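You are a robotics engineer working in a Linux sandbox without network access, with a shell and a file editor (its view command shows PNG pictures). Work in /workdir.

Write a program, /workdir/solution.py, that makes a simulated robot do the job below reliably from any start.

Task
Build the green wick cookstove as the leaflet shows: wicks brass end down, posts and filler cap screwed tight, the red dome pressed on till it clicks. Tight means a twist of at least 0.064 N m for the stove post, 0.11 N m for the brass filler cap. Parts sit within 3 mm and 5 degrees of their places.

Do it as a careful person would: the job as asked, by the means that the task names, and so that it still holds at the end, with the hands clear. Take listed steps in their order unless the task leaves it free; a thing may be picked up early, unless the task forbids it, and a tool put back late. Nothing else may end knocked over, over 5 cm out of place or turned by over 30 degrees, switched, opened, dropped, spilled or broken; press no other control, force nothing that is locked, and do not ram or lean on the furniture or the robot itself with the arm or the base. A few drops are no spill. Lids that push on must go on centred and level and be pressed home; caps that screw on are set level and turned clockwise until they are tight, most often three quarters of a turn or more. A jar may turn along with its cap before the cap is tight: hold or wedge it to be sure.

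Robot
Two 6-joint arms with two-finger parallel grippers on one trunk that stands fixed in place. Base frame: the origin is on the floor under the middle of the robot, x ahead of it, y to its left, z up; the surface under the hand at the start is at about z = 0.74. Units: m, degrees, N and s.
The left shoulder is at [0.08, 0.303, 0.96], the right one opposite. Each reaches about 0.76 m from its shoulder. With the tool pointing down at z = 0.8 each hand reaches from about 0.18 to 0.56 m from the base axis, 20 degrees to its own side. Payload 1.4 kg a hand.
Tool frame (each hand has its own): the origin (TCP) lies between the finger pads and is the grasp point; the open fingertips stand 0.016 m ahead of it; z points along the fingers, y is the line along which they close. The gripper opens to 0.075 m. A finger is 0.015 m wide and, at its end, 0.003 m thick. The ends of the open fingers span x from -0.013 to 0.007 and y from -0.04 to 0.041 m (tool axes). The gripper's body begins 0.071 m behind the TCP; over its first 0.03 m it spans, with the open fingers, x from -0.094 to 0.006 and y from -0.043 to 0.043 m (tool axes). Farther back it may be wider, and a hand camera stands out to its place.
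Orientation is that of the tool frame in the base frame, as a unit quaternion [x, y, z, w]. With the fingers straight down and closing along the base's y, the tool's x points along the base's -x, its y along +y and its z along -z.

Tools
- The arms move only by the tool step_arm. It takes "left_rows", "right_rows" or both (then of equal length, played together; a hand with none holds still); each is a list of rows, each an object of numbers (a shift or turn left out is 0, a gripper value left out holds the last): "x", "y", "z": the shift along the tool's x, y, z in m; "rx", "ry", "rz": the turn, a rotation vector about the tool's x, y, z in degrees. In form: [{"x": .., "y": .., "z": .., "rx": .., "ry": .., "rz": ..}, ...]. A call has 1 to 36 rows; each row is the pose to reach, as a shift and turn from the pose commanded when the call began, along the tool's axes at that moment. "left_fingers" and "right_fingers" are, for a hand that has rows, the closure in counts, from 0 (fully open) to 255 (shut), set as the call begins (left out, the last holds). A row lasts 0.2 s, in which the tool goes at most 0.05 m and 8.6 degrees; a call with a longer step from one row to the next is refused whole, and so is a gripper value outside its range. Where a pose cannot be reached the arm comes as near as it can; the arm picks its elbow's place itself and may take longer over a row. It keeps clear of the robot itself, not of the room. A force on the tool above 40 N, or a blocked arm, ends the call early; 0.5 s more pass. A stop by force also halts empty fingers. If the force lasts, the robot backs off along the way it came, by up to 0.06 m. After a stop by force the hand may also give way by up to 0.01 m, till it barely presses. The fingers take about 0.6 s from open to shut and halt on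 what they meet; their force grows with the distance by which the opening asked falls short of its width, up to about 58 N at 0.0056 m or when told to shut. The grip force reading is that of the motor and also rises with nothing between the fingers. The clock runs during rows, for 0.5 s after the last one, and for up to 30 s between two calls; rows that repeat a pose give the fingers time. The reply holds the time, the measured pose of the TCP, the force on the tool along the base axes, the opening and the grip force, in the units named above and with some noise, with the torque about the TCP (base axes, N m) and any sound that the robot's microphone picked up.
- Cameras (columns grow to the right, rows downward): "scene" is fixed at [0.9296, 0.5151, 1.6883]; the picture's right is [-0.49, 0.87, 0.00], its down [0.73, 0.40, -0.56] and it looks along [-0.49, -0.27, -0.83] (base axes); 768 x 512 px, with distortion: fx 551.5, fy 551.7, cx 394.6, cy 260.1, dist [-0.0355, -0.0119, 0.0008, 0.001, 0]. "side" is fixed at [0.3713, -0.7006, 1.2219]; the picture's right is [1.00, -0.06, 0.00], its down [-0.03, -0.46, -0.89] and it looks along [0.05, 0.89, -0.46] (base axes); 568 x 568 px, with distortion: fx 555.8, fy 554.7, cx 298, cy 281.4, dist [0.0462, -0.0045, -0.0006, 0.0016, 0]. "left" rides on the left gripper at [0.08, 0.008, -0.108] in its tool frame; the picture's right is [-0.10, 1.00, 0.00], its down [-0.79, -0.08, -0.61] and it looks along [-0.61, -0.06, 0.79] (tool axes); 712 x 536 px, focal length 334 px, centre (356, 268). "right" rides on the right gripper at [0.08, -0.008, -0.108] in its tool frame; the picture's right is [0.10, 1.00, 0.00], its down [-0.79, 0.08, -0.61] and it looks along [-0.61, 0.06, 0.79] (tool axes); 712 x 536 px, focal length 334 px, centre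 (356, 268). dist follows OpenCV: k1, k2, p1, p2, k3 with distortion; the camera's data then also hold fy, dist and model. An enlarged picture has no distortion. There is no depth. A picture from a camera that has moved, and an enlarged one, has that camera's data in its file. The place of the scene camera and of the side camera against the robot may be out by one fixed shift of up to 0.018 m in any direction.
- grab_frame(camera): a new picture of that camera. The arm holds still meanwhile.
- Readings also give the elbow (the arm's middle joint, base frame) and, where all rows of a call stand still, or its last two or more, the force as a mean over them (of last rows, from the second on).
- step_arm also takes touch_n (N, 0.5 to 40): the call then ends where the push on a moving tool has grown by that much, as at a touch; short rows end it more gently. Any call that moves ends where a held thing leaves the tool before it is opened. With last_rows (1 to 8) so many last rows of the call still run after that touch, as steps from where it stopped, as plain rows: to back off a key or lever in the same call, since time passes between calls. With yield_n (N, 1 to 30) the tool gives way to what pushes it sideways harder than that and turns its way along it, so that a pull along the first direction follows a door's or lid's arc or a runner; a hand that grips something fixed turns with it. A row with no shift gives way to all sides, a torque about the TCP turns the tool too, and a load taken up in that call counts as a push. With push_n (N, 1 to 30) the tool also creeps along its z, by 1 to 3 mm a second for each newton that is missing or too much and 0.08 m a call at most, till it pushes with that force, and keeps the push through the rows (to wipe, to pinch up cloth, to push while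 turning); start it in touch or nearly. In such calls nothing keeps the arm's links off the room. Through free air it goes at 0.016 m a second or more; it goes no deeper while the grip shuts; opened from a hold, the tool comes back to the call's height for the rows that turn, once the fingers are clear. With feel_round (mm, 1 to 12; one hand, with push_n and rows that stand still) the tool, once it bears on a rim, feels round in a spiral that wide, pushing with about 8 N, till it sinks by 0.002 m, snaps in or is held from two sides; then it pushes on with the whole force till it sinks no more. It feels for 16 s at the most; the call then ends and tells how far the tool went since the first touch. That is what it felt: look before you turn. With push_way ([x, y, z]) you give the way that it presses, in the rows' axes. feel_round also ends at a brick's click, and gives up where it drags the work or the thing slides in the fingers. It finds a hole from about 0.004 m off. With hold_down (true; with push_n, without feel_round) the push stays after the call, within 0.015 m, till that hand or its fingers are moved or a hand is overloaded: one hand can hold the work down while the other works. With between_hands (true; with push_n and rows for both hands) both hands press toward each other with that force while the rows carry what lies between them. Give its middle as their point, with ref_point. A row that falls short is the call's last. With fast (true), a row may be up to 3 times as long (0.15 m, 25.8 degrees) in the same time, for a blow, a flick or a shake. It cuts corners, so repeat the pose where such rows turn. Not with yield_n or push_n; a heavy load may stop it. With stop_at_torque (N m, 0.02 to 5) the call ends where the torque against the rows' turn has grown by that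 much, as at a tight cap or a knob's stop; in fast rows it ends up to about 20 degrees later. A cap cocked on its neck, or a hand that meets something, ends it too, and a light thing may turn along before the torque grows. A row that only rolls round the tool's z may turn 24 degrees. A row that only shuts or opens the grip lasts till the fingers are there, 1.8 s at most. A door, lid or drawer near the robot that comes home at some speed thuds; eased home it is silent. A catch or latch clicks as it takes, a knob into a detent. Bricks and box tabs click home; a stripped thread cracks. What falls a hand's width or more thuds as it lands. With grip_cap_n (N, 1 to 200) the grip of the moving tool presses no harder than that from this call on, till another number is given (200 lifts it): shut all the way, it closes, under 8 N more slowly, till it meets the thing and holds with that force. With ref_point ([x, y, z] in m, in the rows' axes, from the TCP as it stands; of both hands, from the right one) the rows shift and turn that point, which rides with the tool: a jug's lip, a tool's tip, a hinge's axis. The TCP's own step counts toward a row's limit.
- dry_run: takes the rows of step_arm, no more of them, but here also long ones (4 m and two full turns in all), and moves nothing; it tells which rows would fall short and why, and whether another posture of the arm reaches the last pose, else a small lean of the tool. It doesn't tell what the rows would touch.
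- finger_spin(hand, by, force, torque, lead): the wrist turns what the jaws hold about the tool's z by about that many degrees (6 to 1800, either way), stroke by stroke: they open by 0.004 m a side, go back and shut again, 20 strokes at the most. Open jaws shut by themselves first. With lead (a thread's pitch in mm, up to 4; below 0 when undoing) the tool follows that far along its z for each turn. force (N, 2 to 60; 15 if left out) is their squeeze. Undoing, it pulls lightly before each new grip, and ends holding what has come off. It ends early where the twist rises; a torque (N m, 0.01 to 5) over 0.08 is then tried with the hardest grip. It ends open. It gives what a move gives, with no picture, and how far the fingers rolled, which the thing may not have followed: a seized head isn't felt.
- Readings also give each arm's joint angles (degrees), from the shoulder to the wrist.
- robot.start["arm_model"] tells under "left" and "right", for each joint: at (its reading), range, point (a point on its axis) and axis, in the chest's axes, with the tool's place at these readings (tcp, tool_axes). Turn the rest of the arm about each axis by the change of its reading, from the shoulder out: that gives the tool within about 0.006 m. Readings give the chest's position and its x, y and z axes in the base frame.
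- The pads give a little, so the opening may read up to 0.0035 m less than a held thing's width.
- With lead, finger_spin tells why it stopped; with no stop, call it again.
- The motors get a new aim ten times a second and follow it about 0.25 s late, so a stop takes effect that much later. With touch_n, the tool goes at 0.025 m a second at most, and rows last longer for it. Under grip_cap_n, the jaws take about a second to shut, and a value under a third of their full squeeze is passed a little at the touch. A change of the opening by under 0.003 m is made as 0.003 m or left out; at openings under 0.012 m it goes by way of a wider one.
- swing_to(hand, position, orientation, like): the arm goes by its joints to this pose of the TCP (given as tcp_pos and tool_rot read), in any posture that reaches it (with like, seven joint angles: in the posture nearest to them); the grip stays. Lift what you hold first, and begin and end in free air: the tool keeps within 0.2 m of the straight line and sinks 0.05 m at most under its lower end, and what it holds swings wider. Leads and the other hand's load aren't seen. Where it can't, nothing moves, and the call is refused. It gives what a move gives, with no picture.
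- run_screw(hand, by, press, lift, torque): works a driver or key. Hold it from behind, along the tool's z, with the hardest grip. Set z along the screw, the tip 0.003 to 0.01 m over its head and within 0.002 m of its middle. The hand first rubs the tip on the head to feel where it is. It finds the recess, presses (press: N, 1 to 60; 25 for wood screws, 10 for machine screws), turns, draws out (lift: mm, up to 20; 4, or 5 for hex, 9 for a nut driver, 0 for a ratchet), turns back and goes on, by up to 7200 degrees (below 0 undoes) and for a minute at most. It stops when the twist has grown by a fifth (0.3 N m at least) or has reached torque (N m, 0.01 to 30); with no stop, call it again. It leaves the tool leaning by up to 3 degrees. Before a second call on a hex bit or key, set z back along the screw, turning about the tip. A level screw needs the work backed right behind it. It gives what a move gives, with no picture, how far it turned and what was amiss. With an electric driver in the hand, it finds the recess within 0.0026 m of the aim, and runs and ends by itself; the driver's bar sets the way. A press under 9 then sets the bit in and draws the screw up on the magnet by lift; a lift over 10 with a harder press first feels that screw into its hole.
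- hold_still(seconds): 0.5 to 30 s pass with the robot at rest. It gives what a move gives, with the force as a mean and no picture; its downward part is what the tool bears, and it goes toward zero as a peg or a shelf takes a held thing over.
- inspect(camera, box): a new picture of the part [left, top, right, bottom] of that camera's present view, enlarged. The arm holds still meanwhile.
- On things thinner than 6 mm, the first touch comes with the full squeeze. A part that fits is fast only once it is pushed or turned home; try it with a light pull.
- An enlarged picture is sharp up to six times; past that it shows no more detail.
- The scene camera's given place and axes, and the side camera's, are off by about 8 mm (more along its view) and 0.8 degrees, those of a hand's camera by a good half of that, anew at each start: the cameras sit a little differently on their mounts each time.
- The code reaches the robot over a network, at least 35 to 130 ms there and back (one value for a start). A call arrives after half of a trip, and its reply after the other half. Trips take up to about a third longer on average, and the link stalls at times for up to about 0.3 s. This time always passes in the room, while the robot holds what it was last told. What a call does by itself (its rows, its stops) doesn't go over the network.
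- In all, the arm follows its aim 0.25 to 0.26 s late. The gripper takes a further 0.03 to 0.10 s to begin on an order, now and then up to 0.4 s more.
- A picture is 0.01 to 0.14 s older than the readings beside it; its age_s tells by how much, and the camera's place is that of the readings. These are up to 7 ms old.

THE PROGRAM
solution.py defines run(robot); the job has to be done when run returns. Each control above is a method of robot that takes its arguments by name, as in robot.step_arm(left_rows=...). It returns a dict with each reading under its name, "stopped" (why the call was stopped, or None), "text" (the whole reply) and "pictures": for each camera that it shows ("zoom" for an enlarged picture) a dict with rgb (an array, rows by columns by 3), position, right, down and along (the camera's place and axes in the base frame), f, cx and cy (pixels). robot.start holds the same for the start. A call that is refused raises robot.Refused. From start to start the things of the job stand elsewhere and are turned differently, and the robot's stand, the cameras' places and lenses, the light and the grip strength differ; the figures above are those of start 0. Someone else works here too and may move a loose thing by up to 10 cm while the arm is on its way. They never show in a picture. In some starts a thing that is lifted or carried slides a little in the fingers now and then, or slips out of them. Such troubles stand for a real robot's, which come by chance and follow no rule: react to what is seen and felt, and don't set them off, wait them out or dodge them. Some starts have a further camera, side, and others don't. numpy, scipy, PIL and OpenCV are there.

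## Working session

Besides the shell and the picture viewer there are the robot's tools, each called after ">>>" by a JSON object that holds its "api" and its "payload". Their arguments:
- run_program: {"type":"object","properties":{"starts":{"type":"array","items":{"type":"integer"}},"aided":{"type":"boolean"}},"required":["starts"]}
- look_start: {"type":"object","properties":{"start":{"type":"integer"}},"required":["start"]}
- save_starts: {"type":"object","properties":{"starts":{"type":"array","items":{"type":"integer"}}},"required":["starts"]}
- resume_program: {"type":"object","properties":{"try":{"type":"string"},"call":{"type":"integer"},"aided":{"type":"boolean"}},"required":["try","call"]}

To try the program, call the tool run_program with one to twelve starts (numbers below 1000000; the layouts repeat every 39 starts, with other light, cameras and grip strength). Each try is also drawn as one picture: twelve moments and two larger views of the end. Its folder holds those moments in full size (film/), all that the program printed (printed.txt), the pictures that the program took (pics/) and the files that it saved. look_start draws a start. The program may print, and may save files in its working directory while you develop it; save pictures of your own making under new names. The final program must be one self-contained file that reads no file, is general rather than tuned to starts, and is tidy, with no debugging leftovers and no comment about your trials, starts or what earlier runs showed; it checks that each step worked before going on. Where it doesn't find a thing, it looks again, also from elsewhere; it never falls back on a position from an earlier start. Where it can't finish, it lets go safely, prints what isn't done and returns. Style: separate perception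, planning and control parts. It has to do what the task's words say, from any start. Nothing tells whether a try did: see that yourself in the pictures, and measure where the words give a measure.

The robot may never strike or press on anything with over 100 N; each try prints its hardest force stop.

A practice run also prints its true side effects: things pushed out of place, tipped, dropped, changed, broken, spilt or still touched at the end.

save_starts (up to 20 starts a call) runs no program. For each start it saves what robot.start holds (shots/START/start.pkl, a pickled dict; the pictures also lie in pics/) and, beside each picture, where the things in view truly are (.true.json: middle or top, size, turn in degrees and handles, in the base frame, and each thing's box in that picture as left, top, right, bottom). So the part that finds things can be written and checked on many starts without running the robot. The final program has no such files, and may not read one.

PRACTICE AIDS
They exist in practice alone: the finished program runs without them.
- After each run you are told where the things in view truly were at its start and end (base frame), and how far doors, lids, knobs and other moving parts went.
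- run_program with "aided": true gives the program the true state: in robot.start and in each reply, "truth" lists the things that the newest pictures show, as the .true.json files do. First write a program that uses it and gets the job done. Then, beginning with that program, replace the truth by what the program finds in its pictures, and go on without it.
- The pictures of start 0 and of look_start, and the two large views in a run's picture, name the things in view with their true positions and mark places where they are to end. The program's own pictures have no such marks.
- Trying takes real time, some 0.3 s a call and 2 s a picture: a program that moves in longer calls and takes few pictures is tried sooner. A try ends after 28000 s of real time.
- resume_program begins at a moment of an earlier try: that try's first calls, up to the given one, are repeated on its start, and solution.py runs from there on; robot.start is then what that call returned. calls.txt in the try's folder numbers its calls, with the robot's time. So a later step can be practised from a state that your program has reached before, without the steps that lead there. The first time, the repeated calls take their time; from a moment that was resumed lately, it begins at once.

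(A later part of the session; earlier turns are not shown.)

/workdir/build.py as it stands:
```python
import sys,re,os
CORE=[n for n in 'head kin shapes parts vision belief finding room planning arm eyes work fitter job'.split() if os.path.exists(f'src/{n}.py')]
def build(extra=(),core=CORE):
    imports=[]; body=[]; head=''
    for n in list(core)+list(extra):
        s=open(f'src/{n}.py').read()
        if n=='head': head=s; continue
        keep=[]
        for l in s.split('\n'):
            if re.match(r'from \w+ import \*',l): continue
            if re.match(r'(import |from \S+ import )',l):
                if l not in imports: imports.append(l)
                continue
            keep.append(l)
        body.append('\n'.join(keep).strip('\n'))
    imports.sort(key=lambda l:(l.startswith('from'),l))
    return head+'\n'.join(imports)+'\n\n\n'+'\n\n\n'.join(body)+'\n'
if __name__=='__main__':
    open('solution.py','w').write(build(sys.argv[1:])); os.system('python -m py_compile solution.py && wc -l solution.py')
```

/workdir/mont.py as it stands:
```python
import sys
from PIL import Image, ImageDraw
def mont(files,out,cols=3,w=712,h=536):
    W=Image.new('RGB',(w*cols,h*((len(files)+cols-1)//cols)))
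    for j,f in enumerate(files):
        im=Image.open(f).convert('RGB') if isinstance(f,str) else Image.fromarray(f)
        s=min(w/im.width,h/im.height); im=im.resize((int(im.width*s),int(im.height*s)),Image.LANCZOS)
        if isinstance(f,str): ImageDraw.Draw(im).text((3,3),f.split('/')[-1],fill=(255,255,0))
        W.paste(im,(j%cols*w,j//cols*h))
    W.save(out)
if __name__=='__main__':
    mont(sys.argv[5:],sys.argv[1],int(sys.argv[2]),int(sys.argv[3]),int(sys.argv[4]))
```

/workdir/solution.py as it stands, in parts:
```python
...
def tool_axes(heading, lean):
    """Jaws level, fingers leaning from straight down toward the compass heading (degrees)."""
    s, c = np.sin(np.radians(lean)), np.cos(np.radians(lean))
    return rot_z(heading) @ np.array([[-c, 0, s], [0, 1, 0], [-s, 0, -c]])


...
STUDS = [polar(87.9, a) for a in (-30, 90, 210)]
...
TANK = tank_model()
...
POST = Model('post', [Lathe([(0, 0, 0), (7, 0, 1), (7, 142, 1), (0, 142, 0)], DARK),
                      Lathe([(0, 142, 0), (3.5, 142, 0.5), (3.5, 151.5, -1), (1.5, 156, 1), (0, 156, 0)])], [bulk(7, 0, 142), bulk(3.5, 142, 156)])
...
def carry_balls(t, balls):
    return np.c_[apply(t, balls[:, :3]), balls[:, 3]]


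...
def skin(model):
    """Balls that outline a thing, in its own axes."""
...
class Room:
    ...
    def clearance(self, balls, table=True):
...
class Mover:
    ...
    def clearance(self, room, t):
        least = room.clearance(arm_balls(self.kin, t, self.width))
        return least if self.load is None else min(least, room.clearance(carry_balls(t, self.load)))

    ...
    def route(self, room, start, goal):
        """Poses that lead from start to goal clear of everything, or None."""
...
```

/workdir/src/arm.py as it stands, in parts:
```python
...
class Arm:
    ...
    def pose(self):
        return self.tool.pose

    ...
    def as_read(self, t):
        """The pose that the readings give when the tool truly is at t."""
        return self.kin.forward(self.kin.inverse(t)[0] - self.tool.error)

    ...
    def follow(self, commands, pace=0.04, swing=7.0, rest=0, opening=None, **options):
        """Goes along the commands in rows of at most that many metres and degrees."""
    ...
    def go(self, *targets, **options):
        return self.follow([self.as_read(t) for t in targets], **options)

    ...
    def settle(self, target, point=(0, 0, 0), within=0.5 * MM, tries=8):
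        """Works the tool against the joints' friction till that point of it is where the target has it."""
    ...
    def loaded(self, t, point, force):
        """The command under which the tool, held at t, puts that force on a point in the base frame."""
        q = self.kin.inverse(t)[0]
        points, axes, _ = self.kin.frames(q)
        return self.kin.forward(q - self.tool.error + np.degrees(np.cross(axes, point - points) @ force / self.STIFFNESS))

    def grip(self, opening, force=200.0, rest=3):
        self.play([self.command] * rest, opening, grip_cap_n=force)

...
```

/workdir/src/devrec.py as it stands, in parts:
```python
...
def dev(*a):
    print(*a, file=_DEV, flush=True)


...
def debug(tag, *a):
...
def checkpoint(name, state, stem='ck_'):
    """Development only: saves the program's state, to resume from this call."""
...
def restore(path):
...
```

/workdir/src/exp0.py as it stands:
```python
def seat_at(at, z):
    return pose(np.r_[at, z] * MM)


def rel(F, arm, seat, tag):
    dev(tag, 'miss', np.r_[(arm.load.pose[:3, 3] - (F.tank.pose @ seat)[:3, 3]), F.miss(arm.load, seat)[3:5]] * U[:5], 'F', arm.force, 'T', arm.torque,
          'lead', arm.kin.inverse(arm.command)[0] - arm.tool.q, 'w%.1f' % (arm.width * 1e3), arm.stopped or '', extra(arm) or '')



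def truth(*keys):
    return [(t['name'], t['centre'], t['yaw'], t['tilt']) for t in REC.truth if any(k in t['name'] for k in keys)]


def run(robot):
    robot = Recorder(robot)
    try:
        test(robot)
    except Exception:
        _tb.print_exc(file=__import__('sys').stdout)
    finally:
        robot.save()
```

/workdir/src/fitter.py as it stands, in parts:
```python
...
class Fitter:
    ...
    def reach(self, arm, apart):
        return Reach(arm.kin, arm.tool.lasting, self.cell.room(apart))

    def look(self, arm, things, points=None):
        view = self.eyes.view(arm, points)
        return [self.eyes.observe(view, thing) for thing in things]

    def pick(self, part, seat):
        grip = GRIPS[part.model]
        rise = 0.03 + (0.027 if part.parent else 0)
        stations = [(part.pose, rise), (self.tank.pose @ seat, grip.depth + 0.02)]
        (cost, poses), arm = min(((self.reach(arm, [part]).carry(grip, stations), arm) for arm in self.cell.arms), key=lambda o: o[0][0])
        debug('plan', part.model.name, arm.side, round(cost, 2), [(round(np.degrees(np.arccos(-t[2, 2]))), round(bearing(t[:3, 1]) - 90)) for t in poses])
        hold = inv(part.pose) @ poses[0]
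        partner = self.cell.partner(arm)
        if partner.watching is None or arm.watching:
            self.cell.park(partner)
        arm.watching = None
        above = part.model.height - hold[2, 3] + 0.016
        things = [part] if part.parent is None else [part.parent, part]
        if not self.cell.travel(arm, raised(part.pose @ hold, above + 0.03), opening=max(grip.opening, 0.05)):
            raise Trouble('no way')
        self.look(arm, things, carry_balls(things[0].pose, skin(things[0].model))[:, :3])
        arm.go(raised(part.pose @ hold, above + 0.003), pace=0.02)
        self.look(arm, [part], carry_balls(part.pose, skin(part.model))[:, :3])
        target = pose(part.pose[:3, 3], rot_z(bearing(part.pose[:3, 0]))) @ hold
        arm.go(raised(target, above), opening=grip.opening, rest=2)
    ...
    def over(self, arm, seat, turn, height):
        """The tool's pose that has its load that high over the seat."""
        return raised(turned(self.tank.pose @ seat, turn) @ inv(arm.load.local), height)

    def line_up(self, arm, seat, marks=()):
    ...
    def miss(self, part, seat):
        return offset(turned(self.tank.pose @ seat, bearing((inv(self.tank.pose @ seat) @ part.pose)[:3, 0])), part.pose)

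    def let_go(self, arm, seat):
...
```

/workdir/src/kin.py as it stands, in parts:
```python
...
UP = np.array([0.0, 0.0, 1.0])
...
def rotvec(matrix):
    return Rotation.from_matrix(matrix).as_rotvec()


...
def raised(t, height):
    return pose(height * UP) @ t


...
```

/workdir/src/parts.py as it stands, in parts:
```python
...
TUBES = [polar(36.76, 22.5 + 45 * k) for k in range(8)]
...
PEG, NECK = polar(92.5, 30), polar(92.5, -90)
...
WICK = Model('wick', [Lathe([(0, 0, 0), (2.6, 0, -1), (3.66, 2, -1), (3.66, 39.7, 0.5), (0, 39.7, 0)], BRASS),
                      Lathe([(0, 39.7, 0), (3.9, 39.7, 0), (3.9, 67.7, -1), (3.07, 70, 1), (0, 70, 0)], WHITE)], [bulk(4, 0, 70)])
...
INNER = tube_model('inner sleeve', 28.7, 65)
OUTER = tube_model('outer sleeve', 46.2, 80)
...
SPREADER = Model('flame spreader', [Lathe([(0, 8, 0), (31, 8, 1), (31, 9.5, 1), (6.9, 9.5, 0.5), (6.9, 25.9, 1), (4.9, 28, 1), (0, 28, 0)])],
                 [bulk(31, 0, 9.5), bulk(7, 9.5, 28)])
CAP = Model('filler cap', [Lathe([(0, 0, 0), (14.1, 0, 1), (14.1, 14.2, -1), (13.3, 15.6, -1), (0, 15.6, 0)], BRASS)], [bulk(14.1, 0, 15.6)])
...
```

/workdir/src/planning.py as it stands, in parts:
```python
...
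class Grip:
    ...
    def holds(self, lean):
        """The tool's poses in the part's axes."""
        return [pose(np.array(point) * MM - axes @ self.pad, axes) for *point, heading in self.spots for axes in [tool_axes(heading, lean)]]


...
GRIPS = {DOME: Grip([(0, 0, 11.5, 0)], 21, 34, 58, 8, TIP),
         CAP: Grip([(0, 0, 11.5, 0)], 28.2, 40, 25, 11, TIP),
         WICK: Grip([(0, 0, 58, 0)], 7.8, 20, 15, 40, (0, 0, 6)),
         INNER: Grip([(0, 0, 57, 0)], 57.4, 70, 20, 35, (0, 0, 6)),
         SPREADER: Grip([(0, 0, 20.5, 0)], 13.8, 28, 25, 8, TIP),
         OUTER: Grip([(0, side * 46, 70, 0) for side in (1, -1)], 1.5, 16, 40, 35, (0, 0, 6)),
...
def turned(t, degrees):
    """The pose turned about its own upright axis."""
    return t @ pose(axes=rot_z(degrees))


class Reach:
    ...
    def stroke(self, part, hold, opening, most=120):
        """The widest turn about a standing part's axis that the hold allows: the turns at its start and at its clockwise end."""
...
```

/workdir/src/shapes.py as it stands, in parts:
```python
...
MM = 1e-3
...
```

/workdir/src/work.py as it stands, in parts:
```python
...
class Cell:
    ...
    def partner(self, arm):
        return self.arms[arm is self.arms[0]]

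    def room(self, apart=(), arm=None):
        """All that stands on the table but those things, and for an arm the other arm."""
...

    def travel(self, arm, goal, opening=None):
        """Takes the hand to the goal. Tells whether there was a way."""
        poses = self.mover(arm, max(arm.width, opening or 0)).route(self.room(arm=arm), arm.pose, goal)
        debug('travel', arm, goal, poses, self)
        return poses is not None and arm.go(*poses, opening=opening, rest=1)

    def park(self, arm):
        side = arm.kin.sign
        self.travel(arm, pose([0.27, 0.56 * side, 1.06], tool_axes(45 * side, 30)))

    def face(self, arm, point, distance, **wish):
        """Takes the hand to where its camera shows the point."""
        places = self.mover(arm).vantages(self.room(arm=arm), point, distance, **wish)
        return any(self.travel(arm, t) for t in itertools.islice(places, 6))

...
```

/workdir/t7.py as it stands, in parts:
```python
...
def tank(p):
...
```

```bash
cd /workdir; cat > src/exp8.py <<'EOF'
def test(robot):
    F = restore('/workdir/runs/013_start0/ck_184.pkl'); cell = F.cell
    seat = seat_at(NECK, 58.5); part = cell.named[CAP]; grip = GRIPS[CAP]; opening = 0.036
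    place = F.tank.pose @ seat
    opts = []
    for arm in cell.arms:
        for lean in range(16, 50, 4):
            hold = grip.holds(lean)[0]
            a, b = F.reach(arm, [part]).stroke(place, hold, opening)
            opts.append((a - b, lean, arm.side, arm, hold, a, b))
    dev([(o[2][0], o[1], round(o[0])) for o in opts])
    _, lean, _, arm, hold, a, b = max(opts, key=lambda o: o[0] - o[1] / 2)
    cell.park(cell.partner(arm))
    at = lambda t: turned(F.tank.pose @ seat, t) @ hold
    cell.travel(arm, raised(at((a + b) / 2), 0.03), opening=opening)
    F.look(arm, [F.tank, part])
    arm.go(at((a + b) / 2), pace=0.008)
    total = 0; now = (a + b) / 2; hits = 0
    for k in range(20):
        arm.go(*[at(x) for x in np.linspace(now, a, 10)])
        arm.settle(at(a), within=0.8 * MM, tries=3)
        arm.grip(0, 25, 5)
        q = arm.pose
        arm.follow([arm.loaded(at(x), place[:3, 3], -2 * UP) for x in np.linspace(a, b, 12)], swing=5, stop_at_torque=0.15)
        d = -np.degrees(rotvec(arm.pose[:3, :3] @ q[:3, :3].T)[2]); now = a - d; total += d
        debug('arm', 'turned %.0f total %.0f' % (d, total), arm, at(now))
        hits += bool(arm.stopped)
        arm.follow([arm.as_read(arm.pose)], opening=opening, rest=2)
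        if hits > 1: break
    arm.go(raised(at(now), 0.04), pace=0.01)
    F.look(arm, [F.tank, part]); dev(F.miss(part, seat) * U)
    checkpoint('cap', F)
EOF
python build.py devrec exp0 exp8
```

```text
1591 solution.py
```

>>> {"api": "resume_program", "payload": {"try": "013_start0", "call": 184}}

```text
start 0: the program ran to its end; ended at 287 s after 30 calls; force stops 0; side effects: none; picture: runs/014_start0/film.png
truly, at the start (base frame, m): green stove tank middle [0.509, 0.112, 0.792], turned -79.0 degrees; stove wick middle [0.33, 0.43, 0.783], turned -95.0 degrees; stove wick middle [0.327, 0.395, 0.783], turned -95.0 degrees; stove wick middle [0.324, 0.359, 0.783], turned -95.0 degrees; stove wick middle [0.32, 0.323, 0.783], turned -95.0 degrees; stove wick middle [0.37, 0.427, 0.783], turned -95.0 degrees; stove wick middle [0.367, 0.391, 0.783], turned -95.0 degrees; stove wick middle [0.364, 0.355, 0.783], turned -95.0 degrees; stove wick middle [0.36, 0.319, 0.783], turned -95.0 degrees; inner burner sleeve middle [0.35, 0.645, 0.772], turned -65.0 degrees; outer burner sleeve middle [0.496, 0.637, 0.78], turned 54.0 degrees; green heat shield middle [0.583, 0.427, 0.787], turned -147.0 degrees; flame spreader middle [0.315, 0.193, 0.754], turned -15.0 degrees; black pot ring middle [0.633, -0.182, 0.752], turned -89.0 degrees; stove post middle [0.316, -0.103, 0.826], turned -85.0 degrees; stove post middle [0.32, -0.147, 0.826], turned -85.0 degrees
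truly, at the end (base frame, m): green stove tank middle [0.509, 0.113, 0.792], turned -79.0 degrees; stove wick middle [0.33, 0.43, 0.783], turned -95.0 degrees; stove wick middle [0.327, 0.395, 0.783], turned -95.0 degrees; stove wick middle [0.324, 0.359, 0.783], turned -95.0 degrees; stove wick middle [0.32, 0.323, 0.783], turned -95.0 degrees; stove wick middle [0.37, 0.427, 0.783], turned -95.0 degrees; stove wick middle [0.367, 0.391, 0.783], turned -95.0 degrees; stove wick middle [0.364, 0.355, 0.783], turned -95.0 degrees; stove wick middle [0.36, 0.319, 0.783], turned -95.0 degrees; inner burner sleeve middle [0.35, 0.645, 0.772], turned -65.0 degrees; outer burner sleeve middle [0.496, 0.637, 0.78], turned 54.0 degrees; green heat shield middle [0.583, 0.427, 0.787], turned -147.0 degrees; flame spreader middle [0.315, 0.193, 0.754], turned -15.0 degrees; black pot ring middle [0.633, -0.182, 0.752], turned -89.0 degrees; stove post middle [0.316, -0.103, 0.826], turned -85.0 degrees; stove post middle [0.32, -0.147, 0.826], turned -85.0 degrees
```

```bash
cd /workdir; cut -c1-260 runs/014_start0/dev.txt
```

```text
[('l', 16, 40), ('l', 20, 55), ('l', 24, 75), ('l', 28, 120), ('l', 32, 120), ('l', 36, 120), ('l', 40, 120), ('l', 44, 120), ('l', 48, 120), ('r', 16, 35), ('r', 20, 55), ('r', 24, 75), ('r', 28, 120), ('r', 32, 120), ('r', 36, 120), ('r', 40, 120), ('r', 44,
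[187 1] obs tank f334 score 0.76 n412 [ 0.97  0.61 -0.38  0.03 -0.07 -0.  ]
[187 1] obs filler cap f334 score 0.85 n37 [ 1.44 -0.72 -0.49  0.01 -0.2  -0.  ]
[192 1] turned 119 total 119 w27.2 F [0.1 0.3 0.4] T [-0.11  0.03  0.01] [ 0.01  1.06 -2.65 -0.02 -0.19  0.09]  
[196 1] turned 119 total 239 w27.2 F [-1.9  0.5  2. ] T [-0.01 -0.08  0.01] [-0.45  1.64 -1.49  0.48  0.1  -0.1 ]  
[201 1] turned 120 total 359 w27.2 F [-1.2  0.9 -0.3] T [-0.09 -0.02  0.02] [ 0.01  1.03 -1.58  0.16 -0.21  0.15]  
[205 1] turned 88 total 447 w27.2 F [-0.8  0.6  0.6] T [ 0.07 -0.04 -0.1 ] [ 0.1   1.36 -0.93  0.2   0.01 -0.19] stopped in row 19 (left hand): the torque grew by the amount asked; the commanded pose is now the measured one ['stopped in row 19 (left hand): the
[211 1] turned 7 total 454 w26.8 F [-0.8  2.  -0.6] T [ 0.02 -0.06 -0.16] [-0.46  1.01 -1.67 -0.16 -0.11 -0.  ] stopped in row 3 (left hand): the torque grew by the amount asked; the commanded pose is now the measured one ['stopped in row 3 (left hand): the to
[214 1] obs tank f334 score 0.78 n448 [ 0.05 -0.41  0.23 -0.07 -0.06 -0.09]
[214 1] obs filler cap f334 score 0.81 n37 [-1.1  -0.77 -0.93 -0.02 -0.09 -0.05]
[ 0.01 -0.16 -0.28 -0.13  0.09  0.  ]
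CHECKPOINT cap 214
```

```bash
cd /workdir
cat > src/exp9.py <<'EOF'
def test(robot):
    F = restore('/workdir/runs/014_start0/ck_214.pkl'); cell = F.cell
    L = cell.arms[0]
    for a in cell.arms: a.watching = None
    wicks = sorted(cell.named[WICK], key=lambda w: np.linalg.norm(w.pose[:2, 3] - L.kin.base[:2]))
    seats = sorted([seat_at(at, 61) for at in TUBES], key=lambda s: -np.linalg.norm((F.tank.pose @ s)[:2, 3] - L.kin.base[:2]))
    for part, seat in list(zip(wicks, seats))[:2]:
        arm = F.pick(part, seat)
        turn = F.line_up(arm, seat)
        checkpoint('wick lined up', (F, arm, turn, seat))
        rel(F, arm, seat, 'start')
        for h in (39, 35, 30, 22, 14, 8, 2, -4, -10):
            arm.go(F.over(arm, seat, turn, h * MM), pace=0.003); rel(F, arm, seat, h)
            if F.miss(part, seat)[2] > (h + 5) * MM: break
        F.look(arm, [F.tank, part])
        F.let_go(arm, seat); dev(truth('wick', 'tank'))
        checkpoint('wick', F)
EOF
python build.py devrec exp0 exp9
```

```text
1576 solution.py
```

>>> {"api": "resume_program", "payload": {"try": "014_start0", "call": 214}}

```text
start 0: the program ran to its end; ended at 370 s after 83 calls; force stops 0; side effects: none; picture: runs/015_start0/film.png
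truly, at the start (base frame, m): green stove tank middle [0.509, 0.112, 0.792], turned -79.0 degrees; stove wick middle [0.33, 0.43, 0.783], turned -95.0 degrees; stove wick middle [0.327, 0.395, 0.783], turned -95.0 degrees; stove wick middle [0.324, 0.359, 0.783], turned -95.0 degrees; stove wick middle [0.32, 0.323, 0.783], turned -95.0 degrees; stove wick middle [0.37, 0.427, 0.783], turned -95.0 degrees; stove wick middle [0.367, 0.391, 0.783], turned -95.0 degrees; stove wick middle [0.364, 0.355, 0.783], turned -95.0 degrees; stove wick middle [0.36, 0.319, 0.783], turned -95.0 degrees; inner burner sleeve middle [0.35, 0.645, 0.772], turned -65.0 degrees; outer burner sleeve middle [0.496, 0.637, 0.78], turned 54.0 degrees; green heat shield middle [0.583, 0.427, 0.787], turned -147.0 degrees; flame spreader middle [0.315, 0.193, 0.754], turned -15.0 degrees; black pot ring middle [0.633, -0.182, 0.752], turned -89.0 degrees; stove post middle [0.316, -0.103, 0.826], turned -85.0 degrees; stove post middle [0.32, -0.147, 0.826], turned -85.0 degrees
truly, at the end (base frame, m): green stove tank middle [0.509, 0.113, 0.792], turned -79.0 degrees; stove wick middle [0.331, 0.43, 0.783], turned -95.0 degrees; stove wick middle [0.327, 0.394, 0.783], turned -95.0 degrees; stove wick middle [0.53, 0.082, 0.83], turned -138.0 degrees; stove wick middle [0.545, 0.106, 0.83], turned -119.0 degrees; stove wick middle [0.37, 0.427, 0.783], turned -95.0 degrees; stove wick middle [0.367, 0.391, 0.783], turned -95.0 degrees; stove wick middle [0.364, 0.355, 0.783], turned -95.0 degrees; stove wick middle [0.36, 0.319, 0.783], turned -95.0 degrees; inner burner sleeve middle [0.35, 0.645, 0.772], turned -65.0 degrees; outer burner sleeve middle [0.496, 0.637, 0.78],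 turned 54.0 degrees; green heat shield middle [0.583, 0.427, 0.787], turned -147.0 degrees; flame spreader middle [0.315, 0.193, 0.754], turned -15.0 degrees; black pot ring middle [0.633, -0.182, 0.752], turned -89.0 degrees; stove post middle [0.316, -0.103, 0.826], turned -85.0 degrees; stove post middle [0.32, -0.147, 0.826], turned -85.0 degrees
```

```bash
cd /workdir; cut -c1-200 runs/015_start0/dev.txt;  python mont.py v/a.png 5 384 290 $(ls runs/015_start0/pics/*.png | tail -10)
```

```text
[214 1] plan wick left 0.39 [(24, 4), (24, -19)]
[217 1] obs wick block f890 score 0.83 n364 [-0.06 -1.77 -2.24  0.21 -0.24  0.46]
[217 1] obs wick f890 score 0.86 n69 [ 0.6   1.8  -1.76  0.34 -0.13  0.  ]
[219 1] obs wick f1269 score 0.82 n117 [-0.23 -0.75 -1.31  0.25  0.03 -0.01]
[223 1] at grip w19.6 F [ 1.3 -0.6 -0.9] T [0.01 0.02 0.  ] [ 0.21 -0.64  0.08 -0.01  0.11 -0.07]  
[224 1] gripped w6.8 F [0.8 0.7 1. ] T [-0.01  0.02  0.01] [ 0.99 -0.54  0.51  0.08 -0.38 -0.03]  
[226 1] obs wick f1111 score 0.64 n117 [-0.65 -0.81 -0.04 -0.62 -0.02 -0.02]
[226 1] held [-0.35  0.67 -0.53 -0.09  0.06  0.02]
[229 1] obs tank f334 score 0.83 n384 [-0.37  2.08  0.88  0.   -0.1  -0.02]
[229 1] obs wick f334 score 0.82 n39 [ 1.66 -1.    0.93 -0.14 -0.    0.  ]
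[230 1] obs tank f734 score 0.84 n812 [ 1.42  1.15 -0.27 -0.12 -0.09 -0.37]
[230 1] obs wick f734 score 0.90 n42 [ 0.65 -0.23  0.75  0.23 -0.04 -0.23]
[230 1] doubt [0.12 0.12 0.15 0.13 0.08 0.19]
[240 2] obs tank f856 score 0.74 n463 [ 0.04 -0.34  1.21 -0.08 -0.09 -0.09]
[240 2] obs wick f856 score 0.76 n91 [-0.11 -0.19  0.32  0.33  0.1  -0.06]
[241 2] obs tank f1398 score 0.76 n789 [ 0.14 -0.24 -0.02 -0.14 -0.02 -0.14]
[241 2] obs wick f1398 score 0.79 n82 [ 0.35  1.15 -0.54  0.62 -0.1  -0.03]
[241 2] doubt [0.09 0.09 0.11 0.07 0.06 0.18]
CHECKPOINT wick lined up 243
start miss [-0.03  0.2  43.07  0.15 -0.17] F [-0.6  1.  -1.5] T [-0.01  0.02  0.02] lead [ 0.03 -0.33  0.4  -0.76 -0.31 -0.33] w6.8  
39 miss [-0.6   1.16 38.5   0.33 -0.06] F [-0.8 -0.4 -0.5] T [0.02 0.01 0.04] lead [-0.04 -0.22  0.35 -0.45 -0.08  0.05] w6.8  
35 miss [ 0.05  0.53 34.18  0.02 -0.09] F [ 1.5 -0.7  0.2] T [ 0.04  0.02 -0.01] lead [-0.01  0.03 -0.26  0.2  -0.1   0.01] w6.8  
30 miss [-0.02  0.73 30.02  0.01 -0.09] F [ 1.5 -0.6 -0.5] T [-0.01  0.   -0.01] lead [-0.03  0.09 -0.16  0.06 -0.09  0.03] w6.8  
22 miss [-0.07  0.92 22.89  0.   -0.1 ] F [ 0.9 -0.5  0.2] T [-0.01  0.01  0.01] lead [-0.05  0.15 -0.09 -0.07 -0.09  0.04] w6.8  
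14 miss [-0.22  0.59 16.15 -0.1  -0.11] F [1.1 0.2 0.4] T [-0.01 -0.02 -0.01] lead [-0.    0.36 -0.18 -0.07 -0.1   0.  ] w6.8  
8 miss [-0.19  0.57  9.79 -0.11 -0.11] F [0.9 0.4 0. ] T [-0.03  0.03 -0.02] lead [-0.01  0.35 -0.26  0.02 -0.1   0.  ] w6.8  
2 miss [-0.06  0.28  4.71 -0.12 -0.11] F [-0.4 -0.1  0.9] T [-0.01  0.   -0.01] lead [ 0.02  0.33 -0.01 -0.2  -0.07  0.07] w6.8  
-4 miss [ 0.07  0.58 -2.05 -0.12 -0.11] F [-0.1  0.3 -0.4] T [ 0.    0.03 -0.01] lead [-0.02  0.31 -0.16 -0.03 -0.1   0.01] w6.8  
-10 miss [-0.21  0.33 -6.74 -0.03 -0.1 ] F [-0.1 -0.3  3.3] T [ 0.01  0.04 -0.05] lead [ 0.02  0.29  0.22 -0.47 -0.07  0.07] w6.8  
[253 2] obs tank f334 score 0.81 n534 [-0.18 -0.03 -0.87 -0.2   0.05  0.07]
[253 2] obs wick f334 score 0.00 n0 [ 0.19  0.   -0.85  0.07  0.04  0.06]
[257 2] obs tank f858 score 0.69 n656 [-0.5   1.06  1.68  0.11 -0.04  0.09]
[257 2] obs wick f858 score 0.81 n48 [ 0.89  0.53 -5.12  0.85 -0.02  0.09]
[258 2] obs tank f1336 score 0.73 n967 [ 0.05  0.01  0.21 -0.03  0.01 -0.07]
[258 2] obs wick f1336 score 0.78 n41 [ 0.16 -0.09  0.77 -0.59  0.06 -0.02]
[258 2] seated wick [-0.19  0.65 -5.99  0.08 -0.02  0.  ]
[]
CHECKPOINT wick 258
[258 2] plan wick left 0.4 [(24, 14), (24, -29)]
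[260 3] obs wick block f884 score 0.77 n378 [ 0.77  1.33 -1.15  0.21 -0.09  0.08]
[260 3] obs wick f884 score 0.85 n74 [ 0.3   0.96 -0.93  0.13 -0.02  0.04]
[262 3] obs wick f1269 score 0.80 n120 [ 1.18  0.1  -1.15  0.26  0.04  0.12]
[266 3] at grip w20.0 F [1.1 0.8 0.3] T [-0.03  0.05  0.03] [-0.04  0.2  -0.5  -0.1  -0.06 -0.11]  
[267 3] gripped w6.4 F [0.1 0.9 0.6] T [ 0.   -0.01  0.  ] [ 1.53  0.36  0.4  -0.03 -0.15 -0.07]  
[269 3] obs wick f1112 score 0.71 n116 [-0.04  0.17  1.12 -1.51 -0.51 -0.  ]
[269 3] held [-0.51  1.74  0.61 -1.24 -0.67  0.06]
[271 3] obs tank f334 score 0.82 n373 [-0.32  1.03  0.67  0.   -0.08 -0.01]
[271 3] obs wick f334 score 0.81 n41 [ 0.98 -0.09  0.38  0.1   0.07  0.02]
[272 3] obs tank f764 score 0.84 n816 [-0.14 -0.24  0.19 -0.06  0.01 -0.02]
[272 3] obs wick f764 score 0.85 n48 [0.31 0.86 0.   1.15 0.16 0.02]
[272 3] doubt [0.12 0.09 0.13 0.1  0.08 0.19]
[278 3] obs tank f860 score 0.74 n441 [-0.02  0.32  1.07  0.04 -0.02  0.  ]
[278 3] obs wick f860 score 0.77 n92 [0.19 0.1  0.72 0.17 0.   0.01]
[279 3] obs tank f1269 score 0.76 n808 [ 0.25  0.01  0.13 -0.03 -0.02 -0.05]
[279 3] obs wick f1269 score 0.75 n78 [ 0.12  0.8   0.18  0.75  0.03 -0.03]
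[279 3] doubt [0.1  0.07 0.1  0.06 0.06 0.18]
CHECKPOINT wick lined up 282
start miss [ 0.35 -0.16 43.42 -0.25  0.1 ] F [ 3.4 -1.7  1. ] T [0.03 0.   0.02] lead [-0.14 -0.21  0.27 -0.38  0.23  0.04] w6.4  
39 miss [-0.55  0.4  39.51  0.04  0.22] F [-2.1  1.   0. ] T [-0.01  0.01 -0.01] lead [-0.09  0.01  0.12 -0.25  0.17 -0.08] w6.4  
35 miss [-0.18  0.64 35.44 -0.02  0.09] F [ 0.9 -0.4  1. ] T [0.   0.   0.01] lead [-0.09  0.11 -0.1  -0.03  0.06 -0.08] w6.4  
30 miss [-0.34  0.63 30.66 -0.03  0.08] F [ 0.5 -0.4  0.9] T [0.03 0.   0.02] lead [-0.09  0.17 -0.15 -0.03  0.1   0.01] w6.4  
22 miss [-0.3   0.38 23.69 -0.13  0.04] F [ 1.1 -0.5  1.1] T [-0.03  0.04  0.  ] lead [-0.06  0.31 -0.2  -0.02  0.09 -0.01] w6.4  
14 miss [-0.47  0.47 16.81 -0.13  0.04] F [ 0.6 -0.1  1.2] T [0.   0.02 0.01] lead [-0.07  0.41 -0.12 -0.2   0.09 -0.01] w6.4  
8 miss [-0.44  0.22 10.53 -0.23 -0.01] F [ 1.1 -0.2  0.5] T [0.01 0.02 0.03] lead [-0.04  0.53 -0.41  0.09  0.08 -0.03] w6.4  
2 miss [ 0.1   0.59  3.74 -0.14  0.03] F [ 1.2 -0.6  0.9] T [-0.04  0.03  0.01] lead [-0.1   0.28 -0.12 -0.04  0.1   0.02] w6.4  
-4 miss [ 0.03  0.44 -1.84 -0.24 -0.01] F [ 0.2 -0.4  0.7] T [-0.01  0.01  0.02] lead [-0.09  0.45 -0.36  0.12  0.1   0.  ] w6.4  
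-10 miss [-0.06  0.49 -6.63 -0.15  0.03] F [0.6 0.3 6.2] T [ 0.04  0.04 -0.03] lead [-0.09  0.4   0.03 -0.31  0.1   0.  ] w6.4  
[292 4] obs tank f334 score 0.83 n514 [-0.38  0.19 -0.99 -0.18  0.11 -0.02]
[292 4] obs wick f334 score 0.00 n0 [ 0.4   0.07 -0.94  0.06  0.04 -0.01]
[296 4] obs tank f890 score 0.68 n619 [-0.32  0.82  1.66  0.06 -0.12  0.08]
[296 4] obs wick f890 score 0.73 n52 [ 0.46  1.15 -4.85  0.89  0.13  0.08]
[297 4] obs tank f1243 score 0.76 n828 [ 0.17 -0.02  0.15 -0.01 -0.02 -0.05]
[297 4] obs wick f1243 score 0.84 n42 [ 0.16 -0.37  0.41 -0.67 -0.07 -0.01]
[297 4] seated wick [-0.31  0.46 -6.07  0.06 -0.05  0.  ]
[]
CHECKPOINT wick 297
```

View /workdir/v/a.png

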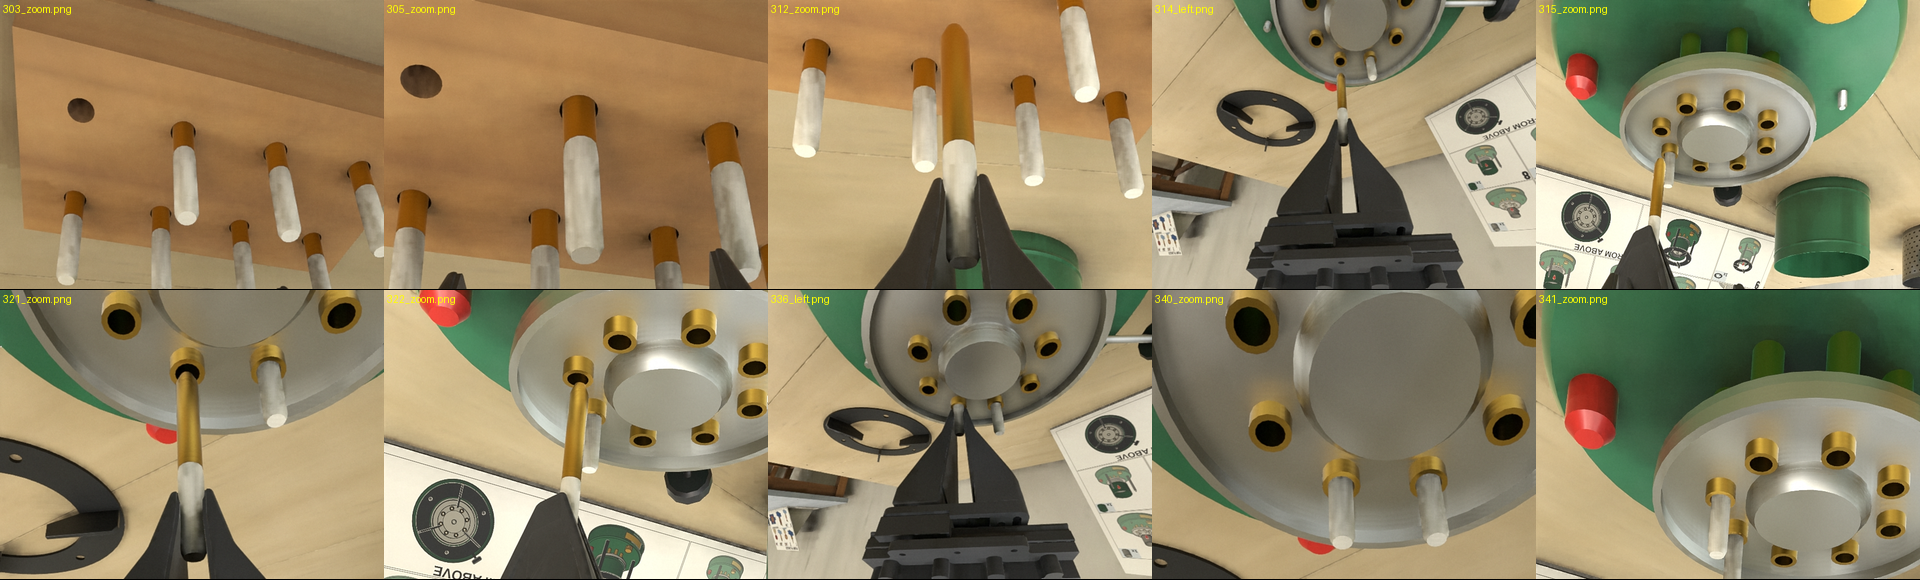

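```bash
cd /workdir
sed -i 's/WICK: Grip(\[(0, 0, 58, 0)\], 7.8, 20, 15, 40, (0, 0, 6))/WICK: Grip([(0, 0, 62, 0)], 7.8, 20, 15, 46, (0, 0, 6))/' src/planning.py
cat >> src/exp0.py <<'EOF'


def put(F, part, seat, marks=(), keep=False):
    arm = F.pick(part, seat)
    turn = F.line_up(arm, seat, marks)
    d = GRIPS[part.model].depth * 1e3
    rel(F, arm, seat, 'start')
    for h in [d - 5] * int(d > 10) + [4] * int(d > 20) + [-1, -5]:
        arm.go(F.over(arm, seat, turn, h * MM), pace=0.004); rel(F, arm, seat, '%.0f' % h)
        if F.miss(part, seat)[2] > (h + 5) * MM: break
    if not keep:
        F.let_go(arm, seat)
        checkpoint(part.model.name, F)
    return arm, turn
EOF
cat > src/exp10.py <<'EOF'
def test(robot):
    F = restore('/workdir/runs/015_start0/ck_297.pkl'); cell = F.cell
    L = cell.arms[0]
    wicks = sorted([w for w in cell.named[WICK] if w.parent is not F.tank], key=lambda w: np.linalg.norm(w.pose[:2, 3] - L.kin.base[:2]))
    seats = sorted([seat_at(at, 55) for at in TUBES], key=lambda s: -np.linalg.norm((F.tank.pose @ s)[:2, 3] - L.kin.base[:2]))[2:]
    for part, seat in zip(wicks, seats):
        put(F, part, seat)
    put(F, cell.named[INNER], seat_at((0, 0), 95))
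    put(F, cell.named[SPREADER], seat_at((0, 0), 152), [cell.named[INNER]])
    put(F, cell.named[OUTER], seat_at((0, 0), 95))
EOF
python build.py devrec exp0 exp10
```

```text
1583 solution.py
```

>>> {"api": "resume_program", "payload": {"try": "015_start0", "call": 297}}

```text
start 0: the program ran to its end; ended at 614 s after 248 calls; force stops 0; side effects: none; picture: runs/016_start0/film.png
truly, at the start (base frame, m): green stove tank middle [0.509, 0.112, 0.792], turned -79.0 degrees; stove wick middle [0.33, 0.43, 0.783], turned -95.0 degrees; stove wick middle [0.327, 0.395, 0.783], turned -95.0 degrees; stove wick middle [0.324, 0.359, 0.783], turned -95.0 degrees; stove wick middle [0.32, 0.323, 0.783], turned -95.0 degrees; stove wick middle [0.37, 0.427, 0.783], turned -95.0 degrees; stove wick middle [0.367, 0.391, 0.783], turned -95.0 degrees; stove wick middle [0.364, 0.355, 0.783], turned -95.0 degrees; stove wick middle [0.36, 0.319, 0.783], turned -95.0 degrees; inner burner sleeve middle [0.35, 0.645, 0.772], turned -65.0 degrees; outer burner sleeve middle [0.496, 0.637, 0.78], turned 54.0 degrees; green heat shield middle [0.583, 0.427, 0.787], turned -147.0 degrees; flame spreader middle [0.315, 0.193, 0.754], turned -15.0 degrees; black pot ring middle [0.633, -0.182, 0.752], turned -89.0 degrees; stove post middle [0.316, -0.103, 0.826], turned -85.0 degrees; stove post middle [0.32, -0.147, 0.826], turned -85.0 degrees
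truly, at the end (base frame, m): green stove tank middle [0.509, 0.113, 0.792], turned -79.0 degrees; stove wick middle [0.502, 0.077, 0.83], turned -139.0 degrees; stove wick middle [0.54, 0.134, 0.83], turned -118.0 degrees; stove wick middle [0.53, 0.082, 0.83], turned -138.0 degrees; stove wick middle [0.545, 0.106, 0.83], turned -119.0 degrees; stove wick middle [0.473, 0.12, 0.83], turned -138.0 degrees; stove wick middle [0.488, 0.144, 0.83], turned -117.0 degrees; stove wick middle [0.478, 0.093, 0.83], turned -119.0 degrees; stove wick middle [0.516, 0.149, 0.83], turned -129.0 degrees; inner burner sleeve middle [0.509, 0.113, 0.867], turned -134.0 degrees; outer burner sleeve middle [0.496, 0.637, 0.78], turned 54.0 degrees; green heat shield middle [0.583, 0.427, 0.787], turned -147.0 degrees; flame spreader middle [0.315, 0.193, 0.754], turned -15.0 degrees; black pot ring middle [0.633, -0.182, 0.752], turned -89.0 degrees; stove post middle [0.316, -0.103, 0.826], turned -85.0 degrees; stove post middle [0.32, -0.147, 0.826], turned -85.0 degrees
Traceback (most recent call last):
  File "solution.py", line 1553, in run
    test(robot)
    ~~~~^^^^^^^
  File "solution.py", line 1582, in test
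    put(F, cell.named[SPREADER], seat_at((0, 0), 152), [cell.named[INNER]])
    ~~~^^^^^^^^^^^^^^^^^^^^^^^^^^^^^^^^^^^^^^^^^^^^^^^^^^^^^^^^^^^^^^^^^^^^
  File "solution.py", line 1561, in put
    arm = F.pick(part, seat)
  File "solution.py", line 1382, in pick
    raise Trouble('no way')
<run_path>.Trouble: no way
```

```bash
cd /workdir; cat runs/016_start0/printed.txt; grep -E "seated wick|^41 " runs/016_start0/dev.txt | cut -c1-100; sed -n '/plan inner/,$p' runs/016_start0/dev.txt | grep -v "obs tank" | cut -c1-150
```

```text
Traceback (most recent call last):
  File "solution.py", line 1553, in run
    test(robot)
    ~~~~^^^^^^^
  File "solution.py", line 1582, in test
    put(F, cell.named[SPREADER], seat_at((0, 0), 152), [cell.named[INNER]])
    ~~~^^^^^^^^^^^^^^^^^^^^^^^^^^^^^^^^^^^^^^^^^^^^^^^^^^^^^^^^^^^^^^^^^^^^
  File "solution.py", line 1561, in put
    arm = F.pick(part, seat)
  File "solution.py", line 1382, in pick
    raise Trouble('no way')
<run_path>.Trouble: no way
41 miss [ 0.12  0.89 41.25 -0.09 -0.14] F [ 1.2 -0.1  0.7] T [ 0.04  0.02 -0.01] lead [-0.04  0.27 -
[336 2] seated wick [-0.04  0.76  0.06  0.22  0.02 -0.  ]
41 miss [-0.47  0.35 41.52  0.    0.02] F [1.7 0.1 0.8] T [-0.01 -0.01 -0.02] lead [-0.02  0.16 -0.1
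[374 4] seated wick [-0.48  0.84 -0.08  0.3   0.27 -0.  ]
41 miss [-0.76  0.77 43.    0.14  0.05] F [-0.3 -0.2  0.2] T [0.02 0.01 0.01] lead [-0.05  0.05  0.3
[409 6] seated wick [-0.29  0.7  -0.14  0.27  0.03 -0.  ]
41 miss [-0.05  0.94 40.84  0.19  0.04] F [ 1.2 -0.2 -0.2] T [ 0.   -0.03 -0.02] lead [-0.11 -0.16  
[438 8] seated wick [ 0.04  0.42 -0.15 -0.17 -0.01 -0.  ]
41 miss [-0.64  0.56 40.52  0.06 -0.05] F [1.3 0.  0.4] T [ 0.02  0.01 -0.01] lead [-0.01  0.11 -0.2
[479 10] seated wick [-0.09  0.55 -0.15 -0.02  0.11  0.  ]
41 miss [-0.54  0.27 41.01 -0.02 -0.03] F [ 0.9  0.2 -0.2] T [ 0.    0.01 -0.01] lead [ 0.01  0.19 -
[511 12] seated wick [-0.18  0.44 -0.03 -0.09  0.06  0.  ]
[511 12] plan inner sleeve left 0.13 [(20, 50), (20, -19)]
[513 12] obs inner sleeve f918 score 0.76 n453 [ 1.04  0.05 -2.03  0.17  0.58 -0.07]
[515 12] obs inner sleeve f848 score 0.69 n414 [-0.26 -0.23 -0.41  0.    0.26 -0.01]
[521 12] at grip w70.0 F [ 0.9  0.8 -0.5] T [-0.01 -0.02 -0.02] [ 0.02 -0.37 -0.28 -0.11  0.06 -0.02]  
[522 12] gripped w56.8 F [-0.8 -0.2  0. ] T [0.04 0.   0.02] [ 0.12 -0.47 -0.48 -0.09  0.08 -0.12]  
[524 12] obs inner sleeve f800 score 0.62 n378 [ 0.56 -0.15  0.93  0.05 -0.04 -0.01]
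[524 12] held [0.54 0.43 1.39 0.33 0.13 0.11]
[526 13] obs inner sleeve f557 score 0.65 n267 [ 0.31  0.04  1.14  0.27 -0.08  0.05]
[527 13] obs inner sleeve f651 score 0.78 n80 [-1.67 -0.44  1.45 -0.02 -0.23  0.04]
[527 13] doubt [0.08 0.11 0.1  0.05 0.05 3.01]
[535 13] obs inner sleeve f788 score 0.76 n378 [ 0.13 -0.27  0.63  0.07 -0.26 -0.01]
[536 13] obs inner sleeve f1251 score 0.74 n217 [-0.87  0.65  0.05 -0.24 -0.14  0.03]
[536 13] doubt [0.06 0.09 0.08 0.04 0.04 3.01]
start miss [-0.2   0.29 38.52 -0.03 -0.15] F [-1.4  0.7 -1.1] T [ 0.01 -0.01  0.03] lead [-0.19  0.13 -0.84  0.49  0.44  0.15] w56.8  
30 miss [-1.07  0.96 28.84 -0.23  0.06] F [-2.6  0.7 -0.8] T [-0.03  0.02  0.  ] lead [-0.12  0.1  -0.41  0.1   0.18  0.15] w56.8  
4 miss [-1.27  1.19  3.89 -0.31  0.09] F [ 0.  -0.4  0.1] T [ 0.03  0.   -0.03] lead [-0.15  0.04 -0.08 -0.27  0.16 -0.02] w56.8  
-1 miss [-0.56  0.73 -0.59 -0.24  0.02] F [ 1.2 -0.9  4.1] T [-0.03  0.08 -0.01] lead [-0.13 -0.03  0.17 -0.32  0.19  0.06] w56.8  
-5 miss [-0.47  0.59 -1.45 -0.02 -0.19] F [ 0.6 -0.6  9.5] T [-0.01  0.1  -0.02] lead [-0.12  0.43  0.05 -0.36  0.18  0.05] w56.8  
[544 14] obs inner sleeve f795 score 0.65 n316 [ 0.54  1.42 -1.88 -0.43  0.13  0.03]
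[545 14] obs inner sleeve f1193 score 0.72 n269 [-1.87 -0.23  1.47 -0.07 -0.43  0.  ]
[545 14] seated inner sleeve [-0.5  -0.17 -0.32 -0.51 -0.04 -0.  ]
CHECKPOINT inner sleeve 545
[545 14] plan flame spreader left 0.2 [(20, -20), (20, -19)]
[545 15] NO ROUTE left [0.51 0.11 0.93] [0.32 0.19 0.81]
CHECKPOINT noroute 545
```

```bash
cd /workdir; python - <<'EOF'
s=open('src/work.py').read()
a=s.index("    def travel("); b=s.index("    def face(")
s=s[:a]+'''    def travel(self, arm, goal, opening=None, insist=True):
        """Takes the hand to the goal, if need be after parking the other arm. Tells whether it got there."""
        mover = self.mover(arm, max(arm.width, opening or 0))
        poses = mover.route(self.room(arm=arm), arm.pose, goal)
        if poses is None and insist and self.park(self.partner(arm)):
            poses = mover.route(self.room(arm=arm), arm.pose, goal)
        debug('travel', arm, goal, poses, self)
        arm.watching = None
        return poses is not None and arm.go(*poses, opening=opening, rest=1)

    def park(self, arm):
        side = arm.kin.sign
        return self.travel(arm, pose([0.27, 0.56 * side, 1.06], tool_axes(45 * side, 30)), insist=False)

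'''+s[b:]
s=s.replace("return any(self.travel(arm, t) for t in","return any(self.travel(arm, t, insist=False) for t in")
open('src/work.py','w').write(s)
s=open('src/fitter.py').read()
s=s.replace("""        partner = self.cell.partner(arm)
        if partner.watching is None or arm.watching:
            self.cell.park(partner)
        arm.watching = None
""","")
open('src/fitter.py','w').write(s)
EOF
cat > src/exp11.py <<'EOF'
def test(robot):
    F = restore('/workdir/runs/016_start0/ck_545.pkl'); cell = F.cell
    put(F, cell.named[SPREADER], seat_at((0, 0), 152), [cell.named[INNER]])
    put(F, cell.named[OUTER], seat_at((0, 0), 95))
    R = cell.arms[1]
    posts = sorted(cell.named[POST], key=lambda w: np.linalg.norm(w.pose[:2, 3] - R.kin.base[:2]))
    seats = sorted([seat_at(at, 56.3) for at in STUDS], key=lambda s: np.linalg.norm((F.tank.pose @ s)[:2, 3] - R.kin.base[:2]))
    arm, turn = put(F, posts[0], seats[0], keep=True)
    checkpoint('post on', (F, arm, turn, seats[0]))
    for eye in cell.arms: F.look(eye, [F.tank, posts[0]], np.r_[carry_balls(posts[0].pose, skin(POST))[:, :3], carry_balls(F.tank.pose, skin(TANK))[:, :3]])
    rel(F, arm, seats[0], 'seen')
EOF
python build.py devrec exp0 exp11; cat > t20.py <<'EOF'
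from solution import *
cell,arm,goal=restore('runs/016_start0/nr_545.pkl')
m=cell.mover(arm,.05); print(m.route(cell.room(),arm.pose,goal) is None, m.clearance(cell.room(arm=arm),goal), cell.partner(arm).pose[:3,3])
EOF
python t20.py
```

```text
1584 solution.py
False 0.033871690781257124 [0.43 0.   0.99]
```

>>> {"api": "resume_program", "payload": {"try": "016_start0", "call": 545}}

```text
start 0: the program ran to its end; ended at 710 s after 88 calls; force stops 0; side effects: ks post3 is still touched; picture: runs/017_start0/film.png
truly, at the start (base frame, m): green stove tank middle [0.509, 0.112, 0.792], turned -79.0 degrees; stove wick middle [0.33, 0.43, 0.783], turned -95.0 degrees; stove wick middle [0.327, 0.395, 0.783], turned -95.0 degrees; stove wick middle [0.324, 0.359, 0.783], turned -95.0 degrees; stove wick middle [0.32, 0.323, 0.783], turned -95.0 degrees; stove wick middle [0.37, 0.427, 0.783], turned -95.0 degrees; stove wick middle [0.367, 0.391, 0.783], turned -95.0 degrees; stove wick middle [0.364, 0.355, 0.783], turned -95.0 degrees; stove wick middle [0.36, 0.319, 0.783], turned -95.0 degrees; inner burner sleeve middle [0.35, 0.645, 0.772], turned -65.0 degrees; outer burner sleeve middle [0.496, 0.637, 0.78], turned 54.0 degrees; green heat shield middle [0.583, 0.427, 0.787], turned -147.0 degrees; flame spreader middle [0.315, 0.193, 0.754], turned -15.0 degrees; black pot ring middle [0.633, -0.182, 0.752], turned -89.0 degrees; stove post middle [0.316, -0.103, 0.826], turned -85.0 degrees; stove post middle [0.32, -0.147, 0.826], turned -85.0 degrees
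truly, at the end (base frame, m): green stove tank middle [0.484, 0.054, 0.792], turned -78.0 degrees; stove wick middle [0.477, 0.017, 0.83], turned -145.0 degrees; stove wick middle [0.514, 0.076, 0.83], turned -114.0 degrees; stove wick middle [0.504, 0.024, 0.83], turned -138.0 degrees; stove wick middle [0.52, 0.048, 0.83], turned -118.0 degrees; stove wick middle [0.447, 0.061, 0.83], turned -137.0 degrees; stove wick middle [0.462, 0.085, 0.83], turned -117.0 degrees; stove wick middle [0.453, 0.033, 0.83], turned -124.0 degrees; stove wick middle [0.49, 0.091, 0.83], turned -128.0 degrees; inner burner sleeve middle [0.481, 0.049, 0.871], turned -133.0 degrees; outer burner sleeve middle [0.522, 0.119, 0.878], turned -18.0 degrees; green heat shield middle [0.583, 0.427, 0.787], turned -147.0 degrees; flame spreader middle [0.479, 0.043, 0.909], turned -14.0 degrees; black pot ring middle [0.633, -0.182, 0.752], turned -89.0 degrees; stove post middle [0.316, -0.103, 0.826], turned -85.0 degrees; stove post middle [0.32, -0.147, 0.826], turned -85.0 degrees
Traceback (most recent call last):
  File "solution.py", line 1553, in run
    test(robot)
    ~~~~^^^^^^^
  File "solution.py", line 1581, in test
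    arm, turn = put(F, posts[0], seats[0], keep=True)
                ~~~^^^^^^^^^^^^^^^^^^^^^^^^^^^^^^^^^^
  File "solution.py", line 1562, in put
    turn = F.line_up(arm, seat, marks)
  File "solution.py", line 1412, in line_up
    raise Trouble('no way')
<run_path>.Trouble: no way
```

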